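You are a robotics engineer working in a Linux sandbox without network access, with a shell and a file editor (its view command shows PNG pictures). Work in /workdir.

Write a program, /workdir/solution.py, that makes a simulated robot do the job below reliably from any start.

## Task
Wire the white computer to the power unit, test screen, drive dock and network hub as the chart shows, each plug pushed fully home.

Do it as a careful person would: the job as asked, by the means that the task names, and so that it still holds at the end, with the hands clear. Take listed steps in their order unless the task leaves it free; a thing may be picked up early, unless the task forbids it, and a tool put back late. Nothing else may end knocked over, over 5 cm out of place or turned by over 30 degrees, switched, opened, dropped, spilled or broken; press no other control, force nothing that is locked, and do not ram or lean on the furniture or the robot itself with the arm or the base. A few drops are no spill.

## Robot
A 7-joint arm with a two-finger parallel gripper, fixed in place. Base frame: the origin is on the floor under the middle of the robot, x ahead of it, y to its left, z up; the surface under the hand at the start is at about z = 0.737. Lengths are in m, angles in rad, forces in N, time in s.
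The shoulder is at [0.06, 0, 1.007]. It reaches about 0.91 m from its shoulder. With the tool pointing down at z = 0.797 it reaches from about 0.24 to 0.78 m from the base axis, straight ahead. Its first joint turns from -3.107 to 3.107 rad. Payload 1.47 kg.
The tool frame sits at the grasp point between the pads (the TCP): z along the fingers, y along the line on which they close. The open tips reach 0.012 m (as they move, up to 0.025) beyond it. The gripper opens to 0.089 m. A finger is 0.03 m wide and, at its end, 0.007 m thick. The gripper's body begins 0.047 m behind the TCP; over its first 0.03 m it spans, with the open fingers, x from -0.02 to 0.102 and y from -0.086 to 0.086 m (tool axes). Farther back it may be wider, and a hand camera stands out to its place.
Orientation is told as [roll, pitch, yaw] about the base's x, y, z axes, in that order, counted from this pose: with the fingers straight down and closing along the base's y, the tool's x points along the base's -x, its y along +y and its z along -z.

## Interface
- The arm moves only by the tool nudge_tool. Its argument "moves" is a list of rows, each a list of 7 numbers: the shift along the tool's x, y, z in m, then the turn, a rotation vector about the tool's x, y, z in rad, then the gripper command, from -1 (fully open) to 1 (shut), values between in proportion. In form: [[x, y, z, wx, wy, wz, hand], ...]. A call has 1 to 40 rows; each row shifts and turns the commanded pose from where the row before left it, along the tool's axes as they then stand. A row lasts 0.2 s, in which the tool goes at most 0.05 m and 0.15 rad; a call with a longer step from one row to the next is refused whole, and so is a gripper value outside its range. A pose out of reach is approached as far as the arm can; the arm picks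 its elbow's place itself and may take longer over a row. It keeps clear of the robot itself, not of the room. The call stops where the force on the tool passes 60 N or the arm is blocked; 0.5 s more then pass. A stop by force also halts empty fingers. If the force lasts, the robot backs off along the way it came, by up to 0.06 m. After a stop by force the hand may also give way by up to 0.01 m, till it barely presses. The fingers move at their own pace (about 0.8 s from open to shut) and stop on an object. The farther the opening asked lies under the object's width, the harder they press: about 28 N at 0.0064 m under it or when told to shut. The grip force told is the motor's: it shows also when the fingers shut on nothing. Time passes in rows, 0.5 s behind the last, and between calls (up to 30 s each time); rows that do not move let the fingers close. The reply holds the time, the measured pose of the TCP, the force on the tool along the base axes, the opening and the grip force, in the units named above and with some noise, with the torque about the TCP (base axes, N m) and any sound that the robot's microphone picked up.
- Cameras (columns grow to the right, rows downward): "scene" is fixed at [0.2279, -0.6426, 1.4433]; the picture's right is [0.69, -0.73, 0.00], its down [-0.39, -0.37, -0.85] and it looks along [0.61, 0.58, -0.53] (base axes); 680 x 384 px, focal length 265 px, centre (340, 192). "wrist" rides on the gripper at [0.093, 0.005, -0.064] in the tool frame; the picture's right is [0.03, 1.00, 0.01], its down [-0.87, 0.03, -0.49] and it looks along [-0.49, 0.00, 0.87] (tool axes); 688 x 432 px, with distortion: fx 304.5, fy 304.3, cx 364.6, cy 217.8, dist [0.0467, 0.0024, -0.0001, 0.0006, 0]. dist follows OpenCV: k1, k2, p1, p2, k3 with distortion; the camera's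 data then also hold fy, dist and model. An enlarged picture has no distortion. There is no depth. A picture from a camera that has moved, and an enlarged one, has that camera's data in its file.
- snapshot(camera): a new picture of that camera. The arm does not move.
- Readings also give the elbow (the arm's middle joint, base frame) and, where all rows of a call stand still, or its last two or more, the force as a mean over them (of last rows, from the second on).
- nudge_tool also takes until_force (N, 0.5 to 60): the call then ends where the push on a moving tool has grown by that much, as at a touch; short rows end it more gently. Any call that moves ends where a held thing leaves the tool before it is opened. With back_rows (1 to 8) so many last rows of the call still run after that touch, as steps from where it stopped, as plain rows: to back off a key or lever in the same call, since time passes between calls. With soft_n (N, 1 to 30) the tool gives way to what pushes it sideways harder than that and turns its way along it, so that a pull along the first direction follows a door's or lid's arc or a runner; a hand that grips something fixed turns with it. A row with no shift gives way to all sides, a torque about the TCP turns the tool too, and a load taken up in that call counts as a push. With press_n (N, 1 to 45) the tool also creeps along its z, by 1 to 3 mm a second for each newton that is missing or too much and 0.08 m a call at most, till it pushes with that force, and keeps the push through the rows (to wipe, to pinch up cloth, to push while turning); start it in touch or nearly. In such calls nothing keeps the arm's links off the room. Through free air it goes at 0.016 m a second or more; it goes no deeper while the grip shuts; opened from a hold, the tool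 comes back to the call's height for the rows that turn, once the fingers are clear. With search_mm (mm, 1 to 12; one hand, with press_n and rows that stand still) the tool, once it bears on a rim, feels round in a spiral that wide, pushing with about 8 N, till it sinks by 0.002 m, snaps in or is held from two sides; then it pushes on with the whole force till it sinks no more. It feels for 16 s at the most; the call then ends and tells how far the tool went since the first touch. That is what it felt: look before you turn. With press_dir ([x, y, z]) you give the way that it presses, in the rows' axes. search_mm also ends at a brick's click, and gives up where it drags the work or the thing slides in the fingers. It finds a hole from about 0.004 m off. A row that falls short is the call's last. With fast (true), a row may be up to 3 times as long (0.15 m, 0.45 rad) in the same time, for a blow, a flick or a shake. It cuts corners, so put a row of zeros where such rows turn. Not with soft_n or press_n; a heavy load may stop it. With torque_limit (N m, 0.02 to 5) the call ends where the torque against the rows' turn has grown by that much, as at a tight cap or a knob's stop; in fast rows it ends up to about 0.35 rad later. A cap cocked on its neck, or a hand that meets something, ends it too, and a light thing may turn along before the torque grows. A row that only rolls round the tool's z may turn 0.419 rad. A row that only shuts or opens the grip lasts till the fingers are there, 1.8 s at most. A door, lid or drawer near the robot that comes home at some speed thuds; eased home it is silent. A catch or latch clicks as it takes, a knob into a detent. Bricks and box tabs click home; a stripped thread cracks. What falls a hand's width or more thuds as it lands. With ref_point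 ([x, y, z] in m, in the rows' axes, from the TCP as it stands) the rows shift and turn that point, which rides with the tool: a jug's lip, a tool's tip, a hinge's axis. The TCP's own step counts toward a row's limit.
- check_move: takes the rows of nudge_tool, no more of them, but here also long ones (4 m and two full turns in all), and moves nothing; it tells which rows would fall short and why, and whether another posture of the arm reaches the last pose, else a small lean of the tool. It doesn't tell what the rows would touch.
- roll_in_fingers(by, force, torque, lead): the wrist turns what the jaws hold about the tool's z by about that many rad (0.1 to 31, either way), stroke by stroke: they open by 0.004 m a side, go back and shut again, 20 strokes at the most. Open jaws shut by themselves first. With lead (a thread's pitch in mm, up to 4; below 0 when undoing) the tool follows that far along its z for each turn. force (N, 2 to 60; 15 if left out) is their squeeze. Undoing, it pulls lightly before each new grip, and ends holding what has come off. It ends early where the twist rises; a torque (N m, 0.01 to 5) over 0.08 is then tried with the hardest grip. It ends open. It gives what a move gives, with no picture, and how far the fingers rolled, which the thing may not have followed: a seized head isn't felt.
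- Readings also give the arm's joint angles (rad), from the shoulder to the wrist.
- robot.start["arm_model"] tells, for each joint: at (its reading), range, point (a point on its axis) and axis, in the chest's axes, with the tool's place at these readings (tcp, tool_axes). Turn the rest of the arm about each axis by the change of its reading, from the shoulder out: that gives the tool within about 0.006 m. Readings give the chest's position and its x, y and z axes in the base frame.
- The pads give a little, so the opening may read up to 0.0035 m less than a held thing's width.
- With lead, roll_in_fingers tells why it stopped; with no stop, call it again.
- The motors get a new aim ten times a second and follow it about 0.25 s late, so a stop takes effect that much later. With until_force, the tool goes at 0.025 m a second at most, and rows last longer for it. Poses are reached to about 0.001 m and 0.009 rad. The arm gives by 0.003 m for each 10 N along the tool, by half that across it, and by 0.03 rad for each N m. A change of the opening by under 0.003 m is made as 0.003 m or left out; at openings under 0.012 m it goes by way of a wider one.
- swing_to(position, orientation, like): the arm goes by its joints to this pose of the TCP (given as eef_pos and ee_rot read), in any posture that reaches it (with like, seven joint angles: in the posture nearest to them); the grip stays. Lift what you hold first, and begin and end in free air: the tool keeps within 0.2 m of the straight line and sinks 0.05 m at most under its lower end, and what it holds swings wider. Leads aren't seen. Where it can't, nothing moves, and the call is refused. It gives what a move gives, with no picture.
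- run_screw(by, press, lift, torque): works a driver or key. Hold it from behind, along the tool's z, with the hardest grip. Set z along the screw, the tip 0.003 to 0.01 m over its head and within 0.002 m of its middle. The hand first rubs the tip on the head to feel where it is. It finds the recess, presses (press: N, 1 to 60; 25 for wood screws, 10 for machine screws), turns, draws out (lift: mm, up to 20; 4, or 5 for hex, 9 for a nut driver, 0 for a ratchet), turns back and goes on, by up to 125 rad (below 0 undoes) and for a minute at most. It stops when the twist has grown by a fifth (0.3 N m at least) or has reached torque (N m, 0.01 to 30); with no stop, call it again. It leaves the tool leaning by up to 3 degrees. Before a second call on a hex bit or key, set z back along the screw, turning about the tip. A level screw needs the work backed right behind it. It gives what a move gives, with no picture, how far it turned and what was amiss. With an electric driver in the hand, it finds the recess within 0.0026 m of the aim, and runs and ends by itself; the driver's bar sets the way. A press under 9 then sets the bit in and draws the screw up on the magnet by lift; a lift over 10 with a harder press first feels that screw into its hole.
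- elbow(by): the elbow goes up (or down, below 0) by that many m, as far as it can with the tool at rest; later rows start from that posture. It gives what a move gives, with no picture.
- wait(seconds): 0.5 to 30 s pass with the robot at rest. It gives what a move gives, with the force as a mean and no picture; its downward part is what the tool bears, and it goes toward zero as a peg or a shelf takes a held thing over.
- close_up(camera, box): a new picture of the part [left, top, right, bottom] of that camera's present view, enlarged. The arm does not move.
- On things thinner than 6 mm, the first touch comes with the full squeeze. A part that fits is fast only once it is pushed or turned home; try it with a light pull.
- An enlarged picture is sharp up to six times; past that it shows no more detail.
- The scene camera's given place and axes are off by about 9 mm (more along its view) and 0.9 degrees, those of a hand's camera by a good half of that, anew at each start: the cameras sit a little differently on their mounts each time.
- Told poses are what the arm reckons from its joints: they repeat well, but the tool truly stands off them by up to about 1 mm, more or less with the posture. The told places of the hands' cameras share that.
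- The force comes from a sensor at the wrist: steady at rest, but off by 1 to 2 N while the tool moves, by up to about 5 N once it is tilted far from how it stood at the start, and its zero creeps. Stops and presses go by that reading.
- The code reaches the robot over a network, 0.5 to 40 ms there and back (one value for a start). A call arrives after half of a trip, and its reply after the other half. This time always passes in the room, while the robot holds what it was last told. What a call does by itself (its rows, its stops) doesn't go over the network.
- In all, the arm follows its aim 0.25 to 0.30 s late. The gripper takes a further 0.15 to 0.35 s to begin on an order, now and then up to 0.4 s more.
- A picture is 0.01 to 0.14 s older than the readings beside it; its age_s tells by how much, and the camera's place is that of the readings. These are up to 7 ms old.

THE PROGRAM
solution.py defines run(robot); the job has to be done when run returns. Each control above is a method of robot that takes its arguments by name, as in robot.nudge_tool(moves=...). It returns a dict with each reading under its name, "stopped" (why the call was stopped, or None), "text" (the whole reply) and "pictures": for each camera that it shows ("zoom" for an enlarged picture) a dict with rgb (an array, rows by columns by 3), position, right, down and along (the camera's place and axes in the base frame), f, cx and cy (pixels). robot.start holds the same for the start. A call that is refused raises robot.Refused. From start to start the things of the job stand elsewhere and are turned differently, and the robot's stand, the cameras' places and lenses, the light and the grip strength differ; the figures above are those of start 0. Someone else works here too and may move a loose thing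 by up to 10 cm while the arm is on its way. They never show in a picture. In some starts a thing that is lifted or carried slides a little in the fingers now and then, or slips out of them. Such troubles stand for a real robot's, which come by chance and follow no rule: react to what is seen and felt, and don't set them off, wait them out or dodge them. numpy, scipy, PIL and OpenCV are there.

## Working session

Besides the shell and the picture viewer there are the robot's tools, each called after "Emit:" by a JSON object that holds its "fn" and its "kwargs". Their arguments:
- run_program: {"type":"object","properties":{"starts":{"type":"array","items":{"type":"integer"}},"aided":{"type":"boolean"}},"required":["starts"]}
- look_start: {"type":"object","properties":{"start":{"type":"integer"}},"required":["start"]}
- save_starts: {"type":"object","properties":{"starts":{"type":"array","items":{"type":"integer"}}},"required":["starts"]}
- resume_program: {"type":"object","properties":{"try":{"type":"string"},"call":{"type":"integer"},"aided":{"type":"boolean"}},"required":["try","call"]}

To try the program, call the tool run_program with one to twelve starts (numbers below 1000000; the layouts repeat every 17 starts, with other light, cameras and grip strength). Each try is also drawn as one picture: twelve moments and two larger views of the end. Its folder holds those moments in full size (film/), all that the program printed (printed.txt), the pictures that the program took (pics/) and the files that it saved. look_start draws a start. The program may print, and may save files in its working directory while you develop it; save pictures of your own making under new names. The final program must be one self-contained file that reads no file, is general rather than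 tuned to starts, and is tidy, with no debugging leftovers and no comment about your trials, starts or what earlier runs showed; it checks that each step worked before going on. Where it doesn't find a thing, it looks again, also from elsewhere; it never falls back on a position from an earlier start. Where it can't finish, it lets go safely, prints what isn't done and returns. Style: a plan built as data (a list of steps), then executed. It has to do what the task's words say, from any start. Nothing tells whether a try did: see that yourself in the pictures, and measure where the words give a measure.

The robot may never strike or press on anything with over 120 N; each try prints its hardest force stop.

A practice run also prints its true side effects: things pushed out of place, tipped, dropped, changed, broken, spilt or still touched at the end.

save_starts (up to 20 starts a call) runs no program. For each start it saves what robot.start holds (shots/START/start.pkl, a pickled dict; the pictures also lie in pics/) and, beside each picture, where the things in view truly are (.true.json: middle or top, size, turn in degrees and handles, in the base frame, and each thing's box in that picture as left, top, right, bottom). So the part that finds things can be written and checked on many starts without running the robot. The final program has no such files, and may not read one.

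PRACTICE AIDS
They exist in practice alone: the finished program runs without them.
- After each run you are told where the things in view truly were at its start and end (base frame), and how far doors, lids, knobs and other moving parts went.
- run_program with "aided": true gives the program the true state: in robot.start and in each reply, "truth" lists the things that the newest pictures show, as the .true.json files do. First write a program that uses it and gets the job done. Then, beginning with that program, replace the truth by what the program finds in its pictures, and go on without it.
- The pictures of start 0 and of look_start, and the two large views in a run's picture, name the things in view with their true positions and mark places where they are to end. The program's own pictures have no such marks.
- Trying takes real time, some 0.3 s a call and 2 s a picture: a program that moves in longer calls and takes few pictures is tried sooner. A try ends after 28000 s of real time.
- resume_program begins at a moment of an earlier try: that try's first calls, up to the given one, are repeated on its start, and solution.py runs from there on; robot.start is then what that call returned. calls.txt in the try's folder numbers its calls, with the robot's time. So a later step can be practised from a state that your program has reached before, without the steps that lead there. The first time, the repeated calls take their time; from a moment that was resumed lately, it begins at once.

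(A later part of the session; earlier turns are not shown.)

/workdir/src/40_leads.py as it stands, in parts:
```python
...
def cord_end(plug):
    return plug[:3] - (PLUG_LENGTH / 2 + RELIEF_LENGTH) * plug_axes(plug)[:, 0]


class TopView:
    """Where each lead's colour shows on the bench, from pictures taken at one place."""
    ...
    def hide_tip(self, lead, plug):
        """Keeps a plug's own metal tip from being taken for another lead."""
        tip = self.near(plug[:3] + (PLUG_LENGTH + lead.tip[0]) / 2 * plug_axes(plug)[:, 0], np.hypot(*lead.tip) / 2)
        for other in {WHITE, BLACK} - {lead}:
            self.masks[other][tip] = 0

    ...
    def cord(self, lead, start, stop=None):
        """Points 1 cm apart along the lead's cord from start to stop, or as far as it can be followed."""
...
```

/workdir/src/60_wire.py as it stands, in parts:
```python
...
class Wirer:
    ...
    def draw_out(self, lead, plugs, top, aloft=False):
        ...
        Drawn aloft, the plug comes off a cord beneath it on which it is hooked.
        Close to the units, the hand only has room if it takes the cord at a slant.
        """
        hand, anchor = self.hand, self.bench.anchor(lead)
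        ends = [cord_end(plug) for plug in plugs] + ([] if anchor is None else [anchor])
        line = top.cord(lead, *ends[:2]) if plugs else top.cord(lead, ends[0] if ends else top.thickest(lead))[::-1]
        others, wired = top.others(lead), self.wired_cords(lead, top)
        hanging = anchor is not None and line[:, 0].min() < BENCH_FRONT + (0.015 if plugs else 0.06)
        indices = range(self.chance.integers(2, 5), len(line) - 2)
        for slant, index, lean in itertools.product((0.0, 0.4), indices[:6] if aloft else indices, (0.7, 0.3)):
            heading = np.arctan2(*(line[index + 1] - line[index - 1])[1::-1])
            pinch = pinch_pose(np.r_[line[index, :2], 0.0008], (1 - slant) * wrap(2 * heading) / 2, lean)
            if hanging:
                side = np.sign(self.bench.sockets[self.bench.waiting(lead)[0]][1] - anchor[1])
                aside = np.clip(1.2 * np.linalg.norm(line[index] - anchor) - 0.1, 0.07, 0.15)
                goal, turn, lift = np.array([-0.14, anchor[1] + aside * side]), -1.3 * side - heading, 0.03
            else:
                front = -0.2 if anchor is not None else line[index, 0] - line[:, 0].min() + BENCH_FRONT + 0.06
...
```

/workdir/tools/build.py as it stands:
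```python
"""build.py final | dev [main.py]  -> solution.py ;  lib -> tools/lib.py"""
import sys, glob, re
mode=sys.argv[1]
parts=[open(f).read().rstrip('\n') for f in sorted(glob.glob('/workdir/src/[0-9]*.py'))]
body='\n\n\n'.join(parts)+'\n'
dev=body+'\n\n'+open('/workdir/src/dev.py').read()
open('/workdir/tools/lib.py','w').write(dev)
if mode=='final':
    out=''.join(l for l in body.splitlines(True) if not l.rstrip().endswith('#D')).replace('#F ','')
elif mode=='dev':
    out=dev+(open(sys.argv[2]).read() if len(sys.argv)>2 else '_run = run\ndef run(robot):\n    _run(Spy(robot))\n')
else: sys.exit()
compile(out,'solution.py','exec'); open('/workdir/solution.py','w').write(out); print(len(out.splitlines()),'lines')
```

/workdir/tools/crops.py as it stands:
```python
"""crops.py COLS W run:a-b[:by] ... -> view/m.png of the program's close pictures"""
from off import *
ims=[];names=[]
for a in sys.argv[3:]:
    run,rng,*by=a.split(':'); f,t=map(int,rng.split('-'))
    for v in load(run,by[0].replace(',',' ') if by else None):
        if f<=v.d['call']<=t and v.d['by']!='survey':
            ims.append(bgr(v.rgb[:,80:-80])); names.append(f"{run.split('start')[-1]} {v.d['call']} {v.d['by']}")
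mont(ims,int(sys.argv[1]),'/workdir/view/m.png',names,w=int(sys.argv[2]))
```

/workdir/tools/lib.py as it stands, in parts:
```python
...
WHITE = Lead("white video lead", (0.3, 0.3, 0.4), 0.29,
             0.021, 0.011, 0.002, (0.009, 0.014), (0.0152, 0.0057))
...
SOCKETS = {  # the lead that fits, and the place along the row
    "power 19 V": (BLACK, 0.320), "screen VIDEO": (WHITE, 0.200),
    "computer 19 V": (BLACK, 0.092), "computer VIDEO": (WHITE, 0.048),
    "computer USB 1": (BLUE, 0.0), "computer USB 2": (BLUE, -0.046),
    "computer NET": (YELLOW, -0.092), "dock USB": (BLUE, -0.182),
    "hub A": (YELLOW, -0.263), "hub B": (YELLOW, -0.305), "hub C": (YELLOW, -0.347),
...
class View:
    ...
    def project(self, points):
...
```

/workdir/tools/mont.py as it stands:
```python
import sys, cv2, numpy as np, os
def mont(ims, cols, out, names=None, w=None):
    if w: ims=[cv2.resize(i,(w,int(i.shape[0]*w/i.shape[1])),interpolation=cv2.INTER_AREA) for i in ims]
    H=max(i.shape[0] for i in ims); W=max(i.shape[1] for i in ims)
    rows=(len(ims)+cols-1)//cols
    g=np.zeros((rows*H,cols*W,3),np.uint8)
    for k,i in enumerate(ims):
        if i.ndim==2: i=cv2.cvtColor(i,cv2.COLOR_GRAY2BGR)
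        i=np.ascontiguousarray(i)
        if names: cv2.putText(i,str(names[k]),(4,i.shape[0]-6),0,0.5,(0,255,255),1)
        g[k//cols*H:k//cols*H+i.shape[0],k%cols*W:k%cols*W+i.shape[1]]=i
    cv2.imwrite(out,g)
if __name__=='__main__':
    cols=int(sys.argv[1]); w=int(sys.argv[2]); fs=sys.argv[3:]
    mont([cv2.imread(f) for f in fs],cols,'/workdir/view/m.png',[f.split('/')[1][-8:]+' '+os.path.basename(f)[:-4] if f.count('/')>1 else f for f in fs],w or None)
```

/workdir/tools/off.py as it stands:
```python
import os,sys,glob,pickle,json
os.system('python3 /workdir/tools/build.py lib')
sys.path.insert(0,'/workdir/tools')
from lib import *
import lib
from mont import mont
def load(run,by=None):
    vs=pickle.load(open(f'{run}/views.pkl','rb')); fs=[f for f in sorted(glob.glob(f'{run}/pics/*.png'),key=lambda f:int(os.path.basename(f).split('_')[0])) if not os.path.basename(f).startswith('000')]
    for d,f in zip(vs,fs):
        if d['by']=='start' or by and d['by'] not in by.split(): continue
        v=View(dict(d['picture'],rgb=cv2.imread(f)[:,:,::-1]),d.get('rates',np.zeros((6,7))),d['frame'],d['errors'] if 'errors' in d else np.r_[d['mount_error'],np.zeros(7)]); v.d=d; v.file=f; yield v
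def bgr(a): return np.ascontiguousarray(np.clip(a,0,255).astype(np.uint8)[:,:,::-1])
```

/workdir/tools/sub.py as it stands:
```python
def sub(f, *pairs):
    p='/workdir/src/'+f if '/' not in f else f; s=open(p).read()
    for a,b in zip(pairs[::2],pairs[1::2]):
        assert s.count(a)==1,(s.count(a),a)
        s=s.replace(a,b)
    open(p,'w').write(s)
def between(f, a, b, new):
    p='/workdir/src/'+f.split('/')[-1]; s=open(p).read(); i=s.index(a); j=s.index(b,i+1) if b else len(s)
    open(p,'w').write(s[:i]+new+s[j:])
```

```bash
cd /workdir; for r in runs/065_*; do echo -n "${r#runs/} "; grep -a ' BA ' $r/log.txt | tail -1 | cut -c1-90; done; tools/ss runs/065_* | cut -c1-420; cat src/55_motion.py
```

```text
065_start13603 [26 37.2] BA 36 [5, 2, 3, 3, 5, 4, 5, 5, 4] 0.0037 0.02 0.7356
065_start15300 [26 37.2] BA 38 [5, 2, 4, 5, 5, 4, 5, 4, 4] 0.0104 0.0447 0.7368
065_start15303 [26 37.5] BA 35 [5, 2, 3, 3, 5, 3, 5, 5, 4] 0.0058 0.032 0.7349
065_start15307 [26 37.6] BA 37 [5, 2, 3, 4, 5, 4, 5, 5, 4] 0.0071 0.027 0.7469
065_start15308 [26 37.8] BA 35 [5, 2, 3, 5, 5, 3, 4, 4, 4] 0.0057 0.0374 0.7466
065_start15313 [26 39.3] BA 34 [5, 2, 4, 3, 4, 3, 5, 4, 4] 0.009 0.0498 0.7415
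065_start15314 [26 39.5] BA 33 [5, 2, 3, 4, 4, 3, 4, 4, 4] 0.0007 0.004 0.7455
065_start15315 [26 37.4] BA 34 [5, 2, 3, 4, 5, 3, 4, 4, 4] 0.0078 0.0461 0.7437
13603: @62 rake bla; @130 rake bla; @145 slide bla; @316 slide blu; @347 rake blu; @404 drag blu 3; ok
15300: @187 slide whi; ok
15303: @67 rake bla; @134 rake bla; @154 slide bla; @159 rub caught; @241 rim 21.1; @251 mouth 21.1; ok(28N/26); @339 slide blu; @371 slide blu; @395 drag blu 8 .4; ok
15307: @176 slide whi; @180 STOP rub:row 9: the force on the tool passed its limit at; @180 rub caught; @279 drag blu 7; ok
15308: @197 drag whi 4; @199 STOP close_on:row 10: force; @199 !!white the fingers met something on their way down; @211 drag whi 3; @213 STOP close_on:row 11: force; @213 !!white the fingers met something on their way down; @225 drag whi 3; @227 STOP close_on:row 11: force; @227 !!white the fingers met something on their way down; @243 aloft whi 2; @245 STOP close_on:row 11: force; @245 !!white the fingers met somet
15313: @268 STOP close_on:row 10: force; @268 !!blue the fingers met something on their way down; @287 STOP close_on:row 10: force; @287 !!blue the fingers met something on their way down; @303 drag blu 2; @328 twist -.1; @374 rake yel; @376 STOP rake:row 23: force; ok
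15314: @251 threaded; @252 drag blu 13; ok
15315: ok
SEAT = -PLUG_LENGTH / 2 * X  # a plug's middle from its socket, when it is home
CARRY_HEIGHT = 0.085
SEATING_PUSH, HARDEST_PUSH = 9.0, 52.0  # the first comes on top of what it takes to slide a plug in


class Hand:
    """The guarded motions that the work is made of."""

    def __init__(self, bench):
        self.bench = bench
        self.arm = bench.arm
        self.way_back = []  # poses that lead to where the held thing was taken up

    def has_room(self, poses, opening):
        """Whether the hand keeps clear of the bench, the units and the plugs in them at these poses."""
        boxes = list(KEEP_OUT)
        for name in self.bench.plugged:
            lead, socket = SOCKETS[name][0], self.bench.sockets[name]
            half = np.array([0.0, lead.width, lead.height]) / 2
            boxes.append((socket - half - (PLUG_LENGTH + RELIEF_LENGTH) * X, socket + half))
        low, high = np.moveaxis(boxes, 1, 0)
        surface = hand_surface(opening)
        points = np.concatenate([pose[:3] + surface @ hand_axes(pose).T for pose in poses])[:, None]
        return np.maximum(low - points, points - high).max(-1).min() > 0.0025

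    def rise(self, y=0.0):
        """Takes the empty hand up to where it sees the whole bench; a cord that holds it back is shed first."""
        arm = self.arm
        start = arm.aim
        for limit, opening in ((8, 0.045), (8, 0.07), (15, FULL_OPENING), (40, FULL_OPENING)):
            if start[2] < 0.15:
                arm.move(np.r_[start[:2], 0.15, start[3:]], step=0.03, until_force=limit)
            if start[2] >= 0.15 or not arm.reading["stopped"]:
                break
            arm.move(start)
            arm.grip(opening)
        arm.opening = max(arm.opening, 0.03)
        if arm.aim[2] < 0.2:
            arm.move(np.r_[-0.17, arm.aim[1].clip(-0.25, 0.15), 0.26, arm.aim[3], 0.3, 0.0])
        pose = np.array([-0.2, y, 0.45, 0.0, 0.38, 0.0])
        right = arm.camera(pose)[1][:, 0]
        pose[3] = -np.arctan2(right[0], -right[1])
        arm.move(pose)
        arm.swing(pose)

    def hover(self, eye, point):
        """Brings the camera to a place above the bench, facing a point."""
        pose = np.r_[eye, 0.0, np.clip(0.5 + (point[0] - eye[0]) / eye[2], 0.2, 0.6), 0.0]
        self.arm.move(shifted(pose, eye - self.arm.camera(pose)[0]), rest=2)

    def route(self, grasp, opening, goal):
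        """Ways to a grasp and on from it to a goal that the arm can follow, or None."""
        above = np.r_[grasp[:2], 0.11, grasp[3:]]
        freed = shifted(grasp, -0.015 * X if grasp[2] > 0.045 else 0.01 * Z)  # a raised plug may stick in a socket
        lifted = np.r_[freed[:2], CARRY_HEIGHT, freed[3:]]
        inward = np.r_[max(lifted[0], -0.15), lifted[1:]]  # turning near the edge would swing the cord over it
        over = np.r_[min(goal[0], -0.075), goal[1], lifted[2], goal[3:]]
        if not self.has_room([above, grasp, lifted, goal], opening):
            return None
        for approach, carry in itertools.product(ways(self.arm.aim, above), ways(inward, over)):
            if (self.has_room(carry, opening)
                    and self.arm.can_move(*approach, grasp, lifted, inward, *carry, shifted(goal, 0.023 * X))):
                return approach, [freed, lifted, inward, *carry]
        return None

    def reach(self, approach, opening):
        self.arm.opening = opening
        if not self.arm.move(*approach, rest=2):
            raise Setback("the arm did not get to the lead")

    def close_on(self, grasp):
        """Lowers the open fingers to a pose and shuts them; gives the width of what they hold."""
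        arm = self.arm
        arm.aim = arm.pose()
        if not arm.move(grasp, step=0.005, until_force=6, rest=1):
            if arm.aim[2] > grasp[2] + 0.004:
                raise Setback("the fingers met something on their way down")
            arm.move(shifted(arm.aim, 0.0005 * Z))
        self.way_back = [grasp]
        arm.grip(0.0)
        if arm.grip_width() < 0.0015:
            raise Setback("the fingers closed on nothing")
        return arm.grip_width()

    def carry(self, poses):
        for pose in poses:
            if not self.arm.move(pose, step=0.02, until_force=12, rest=2 * (pose is poses[-1])):
                raise Setback("the lead was caught or lost on the way")
            self.way_back.insert(0, pose)

    def let_go(self):
        arm = self.arm
        self.way_back = []
        start = arm.aim
        for opening in (max(arm.grip_width() + 0.01, 0.026), 0.045):
            arm.grip(opening)
            if arm.move(shifted(start, 0.025 * (Z - hand_axes(start)[:, 2])), step=0.01, until_force=6, rest=1):
                return

    def set_down(self):
        """Lays what the hand holds back where it was taken up."""
        arm = self.arm
        if self.way_back:
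            if arm.grip_width() > 0.002:
                arm.move(*self.way_back[:-1], shifted(self.way_back[-1], 0.002 * Z), step=0.02, until_force=15)
            self.let_go()

    def push(self, home, travel, tip=None, firmly=False):
        """Pushes from some way short of a hand pose up to it, giving way sideways.

        Tells how it ended: with a snap or stuck; or, with a tip of that length, on the socket's rim or in its mouth.
        """
        arm = self.arm
        arm.aim = arm.pose()
        arm.move(shifted(home, -travel * X), step=0.004, rest=2)
        idle, start = arm.force(), arm.pose()
        change, drift, outcome = np.r_[0.004 * X, 0, 0, 0], np.zeros(3), "stuck"
        shorts, peak, enough = [np.inf, np.inf], 0.0 if tip else 20.0, HARDEST_PUSH
        for _ in range(40):
            moved = arm.move(arm.aim + change, step=0.0025, rest=2)
            pose, force = arm.pose(), arm.force() - idle
            log('push', ((pose - home)[:3] * 1000).round(1), force.round(1), (pose - home)[3:].round(3), arm.reading.get("heard"))  #D
            short, peak = home[0] - pose[0], max(peak, -force[0])
            if "snap" in arm.reading["text"]:
                outcome = "snap"
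            elif tip and short > max(0.0052, shorts[-2] - 0.0005):
                entered = short < tip - 0.0018
                if -force[0] > (22 if entered and firmly else 14):
                    outcome = "mouth" if entered else "rim"
            if outcome == "snap" or short < 0:
                enough = min(enough, peak + SEATING_PUSH)
            strained = -force[0] > enough or np.hypot(*force[1:]) > 15
            blocked = not moved and "left the tool" not in str(arm.reading["stopped"])
            beyond = short < -0.0025 or pose[0] + hand_axes(pose)[0] @ abs(FINGER_CORNER) > 0.0005
            if outcome in ("rim", "mouth") or strained or blocked or beyond:
                break
            shorts.append(short)
            give = 0.0003 * force * (Y + Z) * (short > 0.001)
            drift += 0.3 * give
            change = np.r_[0.002 * X + give + drift, 0.5 * (start - pose)[3:]]
        arm.move(np.r_[pose[:3] + 0.001 * X, home[3:]], step=0.005, rest=2)
        return outcome

    def press_home(self, socket, gap):
        """Pushes a plug by its shoulders, with a finger on either side of the cord; tells whether it snapped."""
        arm = self.arm
        home = pinch_pose(socket + 2 * SEAT, 0.0, 0.8)
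        home = shifted(home, 2 * FINGER_CORNER[0] * hand_axes(home)[:, 0])
        behind = shifted(home, -(gap + 0.003) * X)
        self.reach([shifted(behind, 0.05 * Z)], 0.025)
        snapped = False
        if arm.move(behind, step=0.005, until_force=4):
            arm.grip(RELIEF_WIDTH + 0.0005)
            snapped = self.push(home, gap + 0.003) == "snap"
        self.let_go()
        log('*pressed', gap, snapped)  #D
        return snapped

    def come_over(self, start, stop, opening):
        """Brings the fingers above the start of a stroke along the bench, if the arm can make that stroke."""
        approach = [np.r_[min(start[0], -0.1), start[1], 0.15, start[3:]], shifted(start, 0.06 * Z)]
        possible = (self.has_room([*approach, *np.linspace(start, stop, 8)], opening)
                    and self.arm.can_move(*approach, shifted(start, -0.005 * Z), stop))
        if possible:
            self.reach(approach, opening)
        return possible

    def rake(self, start, stop):
        """Lowers the fingers beside something and pushes it along."""
        arm = self.arm
        if not arm.move(start, step=0.005, until_force=5) and arm.aim[2] > start[2] + 0.003:
            raise Setback("the fingers met something beside the plug")
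        idle = arm.force()
        for _ in range(4):  # a brief jolt is no reason to give up
            if arm.move(stop, step=0.003, until_force=5, rest=1) or np.linalg.norm(arm.force() - idle) > 2.5:
                break
        arm.move(shifted(arm.aim, 0.02 * Z), step=0.01)

    def rub(self, start, stop):
        """Sets the shut fingers' ends on something and moves them along, pressing lightly."""
        arm = self.arm
        idle = arm.force()
        lowest = shifted(start, (0.001 - finger_ends(start)[:, 2].min()) * Z)
        if arm.move(shifted(start, 0.004 * Z), step=0.01, until_force=4):
            arm.move(lowest, step=0.0015, until_force=3)
        if not lowest[2] + 0.004 < arm.aim[2] < start[2] + 0.007:
            raise Setback("the fingers did not come down on the plug")
        touch, sink = arm.aim, 0.001
        for share in np.linspace(0, 1, int(np.linalg.norm((stop - start)[:3]) / 0.012) + 2):
            moved = arm.move(shifted(touch + share * (stop - start), -sink * Z), step=0.0015, until_force=8, rest=2)
            force = arm.force() - idle
            log('rub', force.round(1), sink)  #D
            if not moved or np.hypot(*force[:2]) > 2.5 + force[2] / 2:
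                log('*rub caught')  #D
                arm.move(shifted(touch, 0.002 * Z), step=0.005, until_force=5)  # back out of what holds the fingers
                break
            sink += 0.0004 * (4 - force[2])
            if sink > 0.0045:  # they have slipped off
                break
        arm.move(shifted(arm.aim, 0.02 * Z), step=0.01)
```

```bash
cd /workdir; tools/ss runs/065_start15308 | sed 's/the fingers met something on their way down/MET/g; s/STOP close_on:row [0-9]*: force//g' | cut -c1-700; tools/lg runs/065_start15308 185 200 short | cut -c1-200; grep -a '^\[199 \|^\[198 \|^\[213 ' runs/065_start15308/log.txt | cut -c1-200;  tools/py tools/crops.py 3 500 runs/065_start15308:185-197
```

```text
15308: @197 drag whi 4; @199 ; @199 !!white MET; @211 drag whi 3; @213 ; @213 !!white MET; @225 drag whi 3; @227 ; @227 !!white MET; @243 aloft whi 2; @245 ; @245 !!white MET; @257 drag whi 2; @259 ; @259 !!white MET; @271 drag whi 7; @346 rake blu; @348 STOP rake:
190 mv swing [-.1993 .1 .4499 -.0195 .3796 -.0003] err [.7 -. -.1] F [-.4 -. .6] w .0307 q [.2 . .7 1.5 -.3 1.5 1.] 
192 loose [(0.78, ([-.131, .29 , -1.833]))]
193 mv hover [-.1406 .259 .1578 .0017 .2109 -.0007] err [.5 .8 .5] F [-.1 .2 .3] w .0307 q [.5 .8 .6 1.2 -.6 1.2 1.2] 
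195 mv hover [-.2406 .2948 .1343 .0032 .6002 .0021] err [.5 .4 .6] F [-.5 -.2 .4] w .0307 q [.8 .6 .5 1.6 -1. 1. 1.8] 
196 inspect [-.1318 .2875 .0057 -1.817 -.0001 -.] .9454 -.0 
196 *covered
197 *drag whi 4 [-.13 .28] [-.03 -.06]
198 mv reach [-.132 .2721 .0795 1.1819 .7042 .0023] err [-.2 .6 -.1] F [-.1 -.3 .5] w .0201 q [.1 .9 .7 1.7 -1.1 .1 .4] 
199 mv close_on [-.1311 .2715 .0403 1.1797 .6962 -.0016] err [.8 -.1 10.7] F [-.6 -1.5 1.8] w .0201 q [.2 .9 .5 1.7 -1.2 . .5] STOP stopped in row 10: the force on the to
199 SETBACK white video lead the fingers met something on their way down
200 mv rise [-.132 .2716 .1497 1.1784 .6962 -.0029] err [-.9 .2 -.3] F [-.2 -.2 .6] w .0201 q [. .8 .9 1.8 -.9 .2 .3] 
[198 264.1]    mv reach [-0.132   0.2721  0.0795  1.1819  0.7042  0.0023] err [-0.2  0.6 -0.1] F [-0.1 -0.3  0.5] w 0.0201 q [ 0.1  0.9  0.7  1.7 -1.1  0.1  0.4]  
[199 266.7]    mv close_on [-0.1311  0.2715  0.0403  1.1797  0.6962 -0.0016] err [ 0.8 -0.1 10.7] F [-0.6 -1.5  1.8] w 0.0201 q [ 0.2  0.9  0.5  1.7 -1.2  0.   0.5] STOP stopped in row 10: the force o
[199 266.7] SETBACK white video lead the fingers met something on their way down
[213 289.8]    mv close_on [-0.126   0.2813  0.0436  1.1583  0.7112  0.0016] err [ 0.6  2.1 14. ] F [-0.4 -0.3  3.1] w 0.0201 q [ 0.4  0.9  0.4  1.7 -0.7 -0.1  0.2] STOP stopped in row 11: the force o
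[213 289.8] SETBACK white video lead the fingers met something on their way down
```

View /workdir/view/m.png

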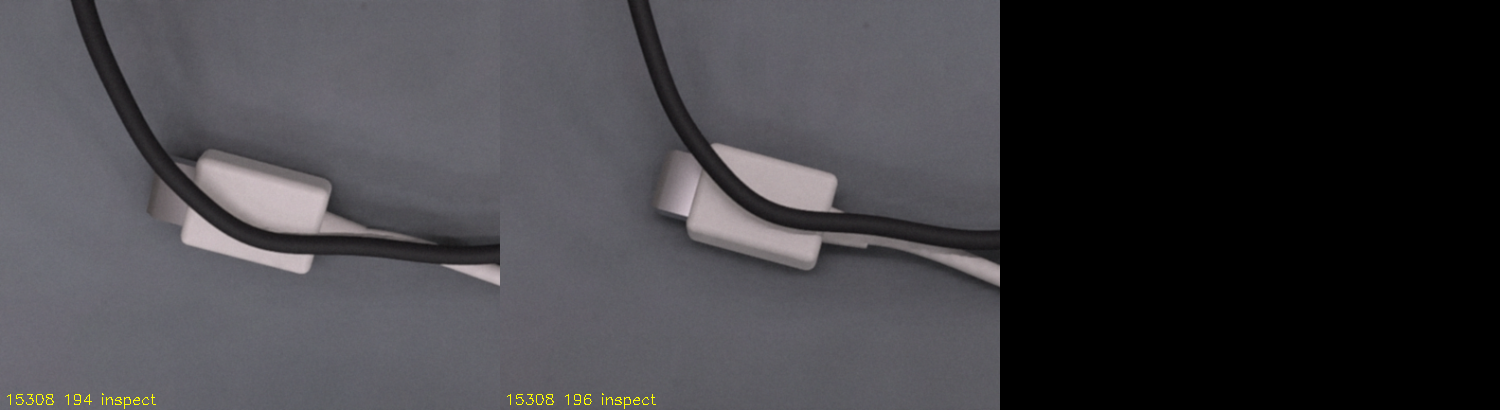

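```bash
cd /workdir; sed -n '/^class TopView/,/^def /p' src/40_leads.py; tools/py - <<'E'
from off import *
vs=[v for v in load('runs/065_start15308','survey') if 191<=v.d['call']<=192]
top=TopView(*vs); d=vs[0].d; print(d['plugged'])
plug=np.array([-.1318,.2875,.0057,-1.817,0,0]); top.hide_tip(WHITE,plug)
name=[n for n in d['plugged'] if SOCKETS[n][0]==WHITE]
ends=[cord_end(plug)]+[d['sockets'][n]-0.04*X for n in name]
line=top.cord(WHITE,*ends)
im=bgr(vs[1].rgb); im=cv2.resize(im,None,fx=1.6,fy=1.6)
for i,p in enumerate(vs[1].project(line)*1.6): cv2.circle(im,tuple(int(a) for a in p),2,(0,0,255),-1)
cv2.imwrite('view/m.png',im)
E
```

```text
class TopView:
    """Where each lead's colour shows on the bench, from pictures taken at one place."""

    CELL, HEIGHT = 0.001, 0.005

    def __init__(self, *views):
        self.view = views[0]
        self.grid = sheet(self.HEIGHT * Z, X, Y, ticks(BENCH_FRONT, -0.002, self.CELL),
                          ticks(BENCH_RIGHT, BENCH_LEFT, self.CELL))
        self.seen = np.zeros(self.grid.shape[:2], bool)
        contrast = np.zeros(self.grid.shape, np.float32)
        for view in views:
            shown = view.shows(self.grid)
            if shown.any():
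                colours = np.log(view.sample(self.grid) + 5)
                colours[~shown] = np.median(colours[shown], axis=0)
                bench = ndimage.median_filter(colours[::4, ::4], size=(15, 25, 1))
                contrast[shown] = (colours - cv2.resize(bench, shown.shape[::-1]))[shown]
                self.seen |= shown
        red, green, blue = cv2.split(cv2.GaussianBlur(contrast, (0, 0), 0.6))
        tint, tone = (red + green) / 2 - blue, (red + green + blue) / 3
        self.tint, self.tone = tint, tone  #D
        grey = ramp(abs(tint), 0.35, 0.2)
        self.masks = {YELLOW: ramp(tint, 0.35, 0.7), BLUE: ramp(tint, -0.2, -0.45),
                      WHITE: ramp(tone, 0.12, 0.27) * grey,
                      BLACK: ndimage.grey_closing(ramp(tone, -0.3, -0.6), 5) * grey * (tone < 0.1)}

    def shows(self, layer, points):
        """What a layer over the bench holds where points in space are seen."""
        cells = (self.view.cast(points, self.HEIGHT) - self.grid[0, 0])[..., :2] / self.CELL
        return ndimage.map_coordinates(layer, np.moveaxis(cells, -1, 0), order=0)

    def crosses(self, lead, line):
        """Whether a lead is seen on top anywhere along a line of points."""
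        return (self.shows(self.masks[lead], np.linspace(line[:-1], line[1:], 16)) > 0.8).any()

    def near(self, point, radius):
        return np.linalg.norm(self.grid - self.view.cast(point, self.HEIGHT), axis=-1) < radius

    def hide_tip(self, lead, plug):
        """Keeps a plug's own metal tip from being taken for another lead."""
        tip = self.near(plug[:3] + (PLUG_LENGTH + lead.tip[0]) / 2 * plug_axes(plug)[:, 0], np.hypot(*lead.tip) / 2)
        for other in {WHITE, BLACK} - {lead}:
            self.masks[other][tip] = 0

    def at_brink(self, lead):
        """Whether a lead reaches the bench's front edge."""
        brink = (self.grid[..., 0] < BENCH_FRONT + 0.004) & (abs(self.grid[..., 1]) < 0.36)
        return (self.masks[lead][brink] > 0.6).sum() > 10

    def thickest(self, lead):
        return self.grid.reshape(-1, 3)[ndimage.uniform_filter(self.masks[lead], 21).argmax()]

    def plugs(self, lead, sockets):
        """Poses and scores of patches of a plug's size with a cord behind and none ahead, outside the sockets."""
        across, along = np.meshgrid(around(0.04, self.CELL), around(0.04, self.CELL))
        headings = np.linspace(-np.pi, np.pi, 48, endpoint=False)
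        end, side = PLUG_LENGTH / 2, lead.width / 2
        scores = []
        for heading in headings:
            ahead = along * np.cos(heading) + across * np.sin(heading)
            aside = abs(across * np.cos(heading) - along * np.sin(heading))
            body = abs(ahead) < end
            parts = ((0.8, body & (aside > 0.0038) & (aside < side)), (0.2, body & (aside < 0.0038)),
                     (-0.3, body & (aside > side + 0.002) & (aside < side + 0.006)),
                     (-0.3, (abs(abs(ahead) - end - 0.005) < 0.003) & (abs(aside - 0.008) < 0.003)),
                     (0.25, (abs(ahead + end + 0.011) < 0.009) & (aside < 0.002)),
                     (-0.25, (abs(ahead - end - 0.016) < 0.005) & (aside < 0.003)))
            kernel = np.float32(sum(weight * part / part.sum() for weight, part in parts))
            scores.append(cv2.filter2D(self.masks[lead], -1, kernel, borderType=cv2.BORDER_CONSTANT))
        score, best = np.max(scores, axis=0), np.argmax(scores, axis=0)
        for socket, out, down in itertools.product(sockets, (0.0, 0.015), (0.0, SOCKET_HEIGHT)):
            score[self.near(socket - out * X - down * Z, 0.02)] = 0
        found = []
        while len(found) < 2 and score.max() > 0.55:
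            cell = np.unravel_index(score.argmax(), score.shape)
            place = self.view.cast(self.grid[cell], lead.height / 2)
            found.append((np.r_[place, headings[best[cell]], 0.0, 0.0], score[cell]))
            score[self.near(place, 0.028)] = 0
        return found

    def others(self, lead, least=THIN, among=LEADS):
        """Where things at least so many cells thick lie that are not this lead, nor the shadows along it."""
        own = ndimage.maximum_filter(self.masks[lead], 7) > 0.5
        square = np.ones((least, least))
        found = np.zeros_like(own)
        for other in set(among) - {lead}:
            found |= ndimage.binary_opening((self.masks[other] > 0.6) & ~(own & (other == BLACK)), square)
        if lead == WHITE and YELLOW in among:  # the other plugs' shiny tips look white too
            bodies = ndimage.binary_opening(self.masks[YELLOW] + self.masks[BLUE] > 0.6, np.ones((THICK, THICK)))
            found |= ndimage.binary_dilation(bodies, iterations=10) & (self.masks[WHITE] > 0.6)
        labels = ndimage.label(found)[0]
        return (np.bincount(labels.ravel()) > 40)[labels] & found

    def cord(self, lead, start, stop=None):
        """Points 1 cm apart along the lead's cord from start to stop, or as far as it can be followed."""
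        own = self.masks[lead][::2, ::2]
        covered = ndimage.maximum_filter(self.others(lead) | ~self.seen, 5, mode="constant", cval=1)[::2, ::2]
        cost = np.minimum(1 + 40 * (1 - ndimage.uniform_filter(own, 2)) ** 2, np.where(covered, 5, 41)).ravel()
        index = np.arange(own.size).reshape(own.shape)
        steps = ((index[1:], index[:-1], 1), (index[:, 1:], index[:, :-1], 1),
                 (index[1:, 1:], index[:-1, :-1], 1.4), (index[1:, :-1], index[:-1, 1:], 1.4))
        graph = sum(sparse.csr_matrix((length * (cost[one] + cost[other]).ravel(), (one.ravel(), other.ravel())),
                                      shape=(own.size, own.size)) for one, other, length in steps)
        places = self.grid[::2, ::2].reshape(-1, 3)

        def nearest(point):
            return np.linalg.norm(places - self.view.cast(point, self.HEIGHT), axis=1).argmin()

        distance, previous = dijkstra(graph, directed=False, indices=nearest(start), return_predecessors=True)
        if stop is None:
            tree = sparse.csr_matrix((own.ravel() + 1e-6, (previous.clip(0), index.ravel())), shape=graph.shape)
            path = [np.argmax(dijkstra(tree, indices=nearest(start)) - 0.1 * distance)]  # the way with the most cord
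        else:
            path = [nearest(stop)]
        while previous[path[-1]] >= 0:
            path.append(previous[path[-1]])
        line = ndimage.gaussian_filter1d(places[path[::-1]], 2, axis=0, mode="nearest")
        run = np.r_[0, np.linalg.norm(np.diff(line, axis=0), axis=1).cumsum()]
        line = np.transpose([np.interp(ticks(0, run[-1], 0.01), run, values) for values in line.T])
        return self.view.cast(line, CORD_WIDTH / 2)


def filled(tops, layers, points):
{'computer VIDEO', 'power 19 V', 'computer 19 V'}
```

View /workdir/view/m.png

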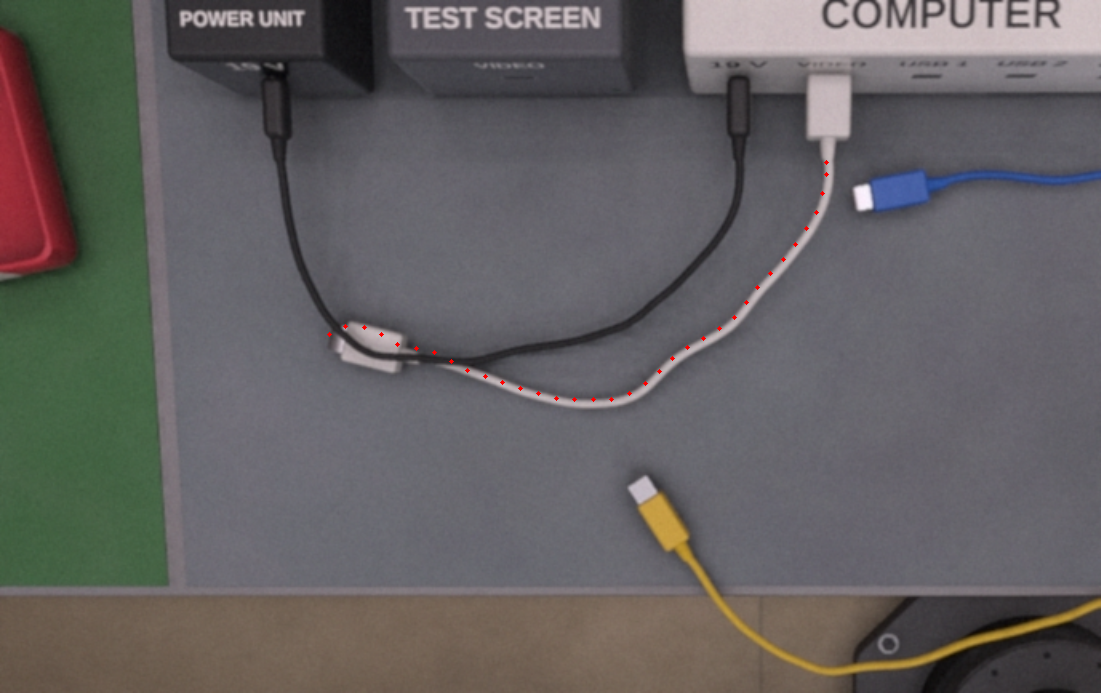

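```bash
cd /workdir; tools/py - <<'E'
from sub import *
sub('src/60_wire.py',"""        indices = range(self.chance.integers(2, 5), len(line) - 2)
""","""        indices = [index for index in range(self.chance.integers(2, 5 + 2 * self.failures[lead]), len(line) - 2)
                   if all(np.linalg.norm(line[index] - plug[:3]) > 0.038 for plug in plugs)]
""")
E
tools/lg runs/065_start15313 255 303 'short\|mv hover\|mv rise\|mv swing' | cut -c1-170; tools/py tools/crops.py 3 480 runs/065_start15313:258-268
```

```text
256 loose [(1.2, ([-.044, .031, .785]))]
260 inspect [-.0446 .0298 .0051 .8059 -.0001 -.] .7621 .0 
260 inspect [-.0446 .0297 .0059 .8105 -.0344 .0315] .8981 .0001 
264 fit_roll [-.0445 .0297 .0059 .8086 -.01 -.0436] .8531 -.0 
264 fit_roll [-.0445 .0297 .0059 .8086 -.0101 -.0401] .8507 -.0 
264 fit_roll [-.0445 .0297 .0059 .8085 -.0093 -.0456] .8531 -.0 
264 fit_roll [-.0445 .0297 .0059 .8087 -.0101 -.0381] .8582 -.0 
264 fit_roll [-.0445 .0296 .0066 .8086 -.0296 -.1795] .75 -.0001 
264 fit_roll [-.0448 .0298 .0063 .8417 .0822 2.3869] .5154 -.0001 
266 mv reach [-.0557 .0186 .0708 .8103 .8014 .0041] err [.4 1. .7] F [-1.5 -.6 .] w .0299 q [.4 .3 .2 2.3 2.3 .3 -2.6] 
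267 hover [-.0001 . -. .0046 -.0001 .0001] 1.0
268 mv close_on [-.0544 .0182 .0392 .8089 .8135 .0046] err [1.8 .6 9.] F [-2.3 -1.5 3.6] w .0299 q [.4 .3 .1 2.3 2.4 .4 -2.7] STOP stopped in row 10: the force on the too
268 SETBACK blue USB lead the fingers met something on their way down
275 loose [(1.21, ([-.044, .031, .785]))]
279 inspect [-.0447 .03 .0051 .8047 .0002 -.] .6942 -.0 
279 inspect [-.0447 .0298 .006 .8107 -.0343 .0253] .8932 .0 
283 fit_roll [-.0447 .0297 .006 .8095 -.0318 -.0298] .8507 -.0 
283 fit_roll [-.0447 .0297 .0061 .8098 -.0328 -.0265] .8507 -.0 
283 fit_roll [-.0447 .0297 .006 .8093 -.0327 -.0319] .8511 -.0 
283 fit_roll [-.0447 .0297 .0061 .8098 -.0327 -.0252] .8463 -.0001 
283 fit_roll [-.0446 .0296 .007 .8087 -.0363 -.2192] .7033 -.0002 
283 fit_roll [-.0445 .0295 .005 .8191 .0335 2.2038] .568 .0 
285 mv reach [-.0547 .0187 .0716 .8088 .8055 .0027] err [1.2 .8 1.] F [-1.4 -.5 -.] w .0299 q [. .3 .5 2.3 2.4 .2 -2.8] 
286 hover [.0001 . -. .003 -.0001 .] 1.0
287 mv close_on [-.0535 .0189 .0403 .8127 .8145 -.005] err [2.4 .9 9.8] F [-2.3 -1.5 3.8] w .0299 q [.3 .4 .3 2.3 2.5 .3 -2.8] STOP stopped in row 10: the force on the to
287 SETBACK blue USB lead the fingers met something on their way down
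294 loose [(1.19, ([-.044, .03 , .785]))]
298 inspect [-.0447 .0299 .0051 .8024 .0007 -.] .7005 .0 
298 inspect [-.0447 .0297 .0061 .8102 -.0359 .0251] .8702 .0 
298 inspect [-.0467 .0275 .0057 .8106 -.0348 1.539] .6524 .0025 
298 inspect [-.0447 .0297 .0061 .81 -.0366 .0243] .8702 .0 
298 inspect [-.0447 .0297 .0061 .81 -.0363 .0254] .8702 .0 
298 inspect [-.0522 .0367 .0324 .8126 -.0467 -.3167] .4423 -.0004 
302 fit_roll [-.0446 .0297 .0062 .8121 -.02 -.0426] .8337 -.0001 
302 fit_roll [-.0446 .0297 .0062 .8123 -.0191 -.0385] .8361 -.0001 
302 fit_roll [-.0446 .0297 .0062 .8122 -.0208 -.0465] .8195 -.0001 
302 fit_roll [-.0446 .0297 .0062 .8118 -.0187 -.0313] .8507 -.0001 
302 fit_roll [-.0446 .0296 .007 .8121 -.035 -.2182] .7126 -.0002 
302 fit_roll [-.0444 .0295 .0048 .8316 .0622 2.1857] .562 .0001 
303 *drag blu 2 [-.08 -.] [-.06 -.04]
```

View /workdir/view/m.png

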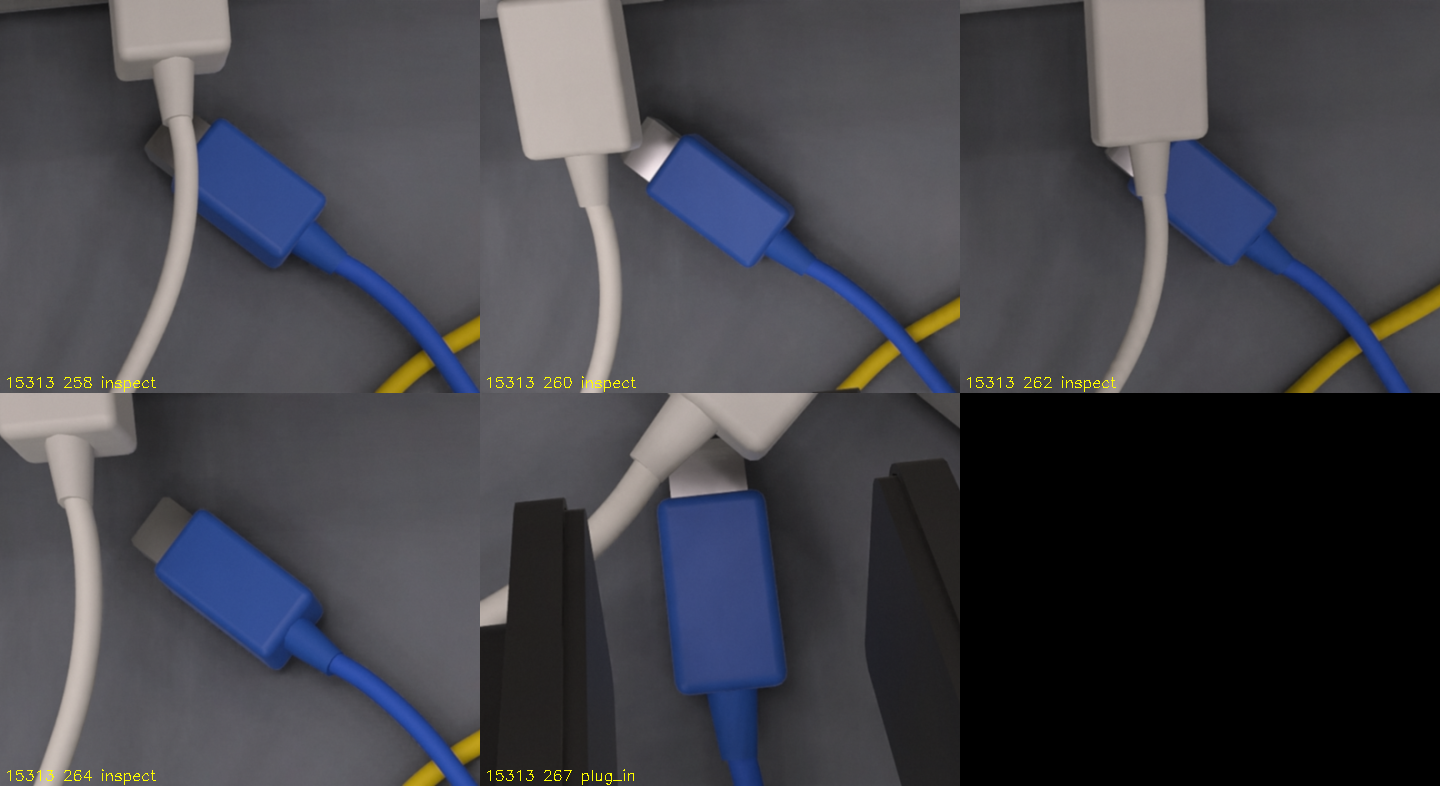

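```bash
cd /workdir; python3 tools/build.py final; python3 tools/lint.py | grep -v 'nodoc\|big'; grep -n 'log(\|LAST\|DEV\|pickle\|open(' solution.py | grep -v 'np.log' ; cp solution.py final_v2.py
```

```text
1475 lines
unused ['_', '__init__']
```

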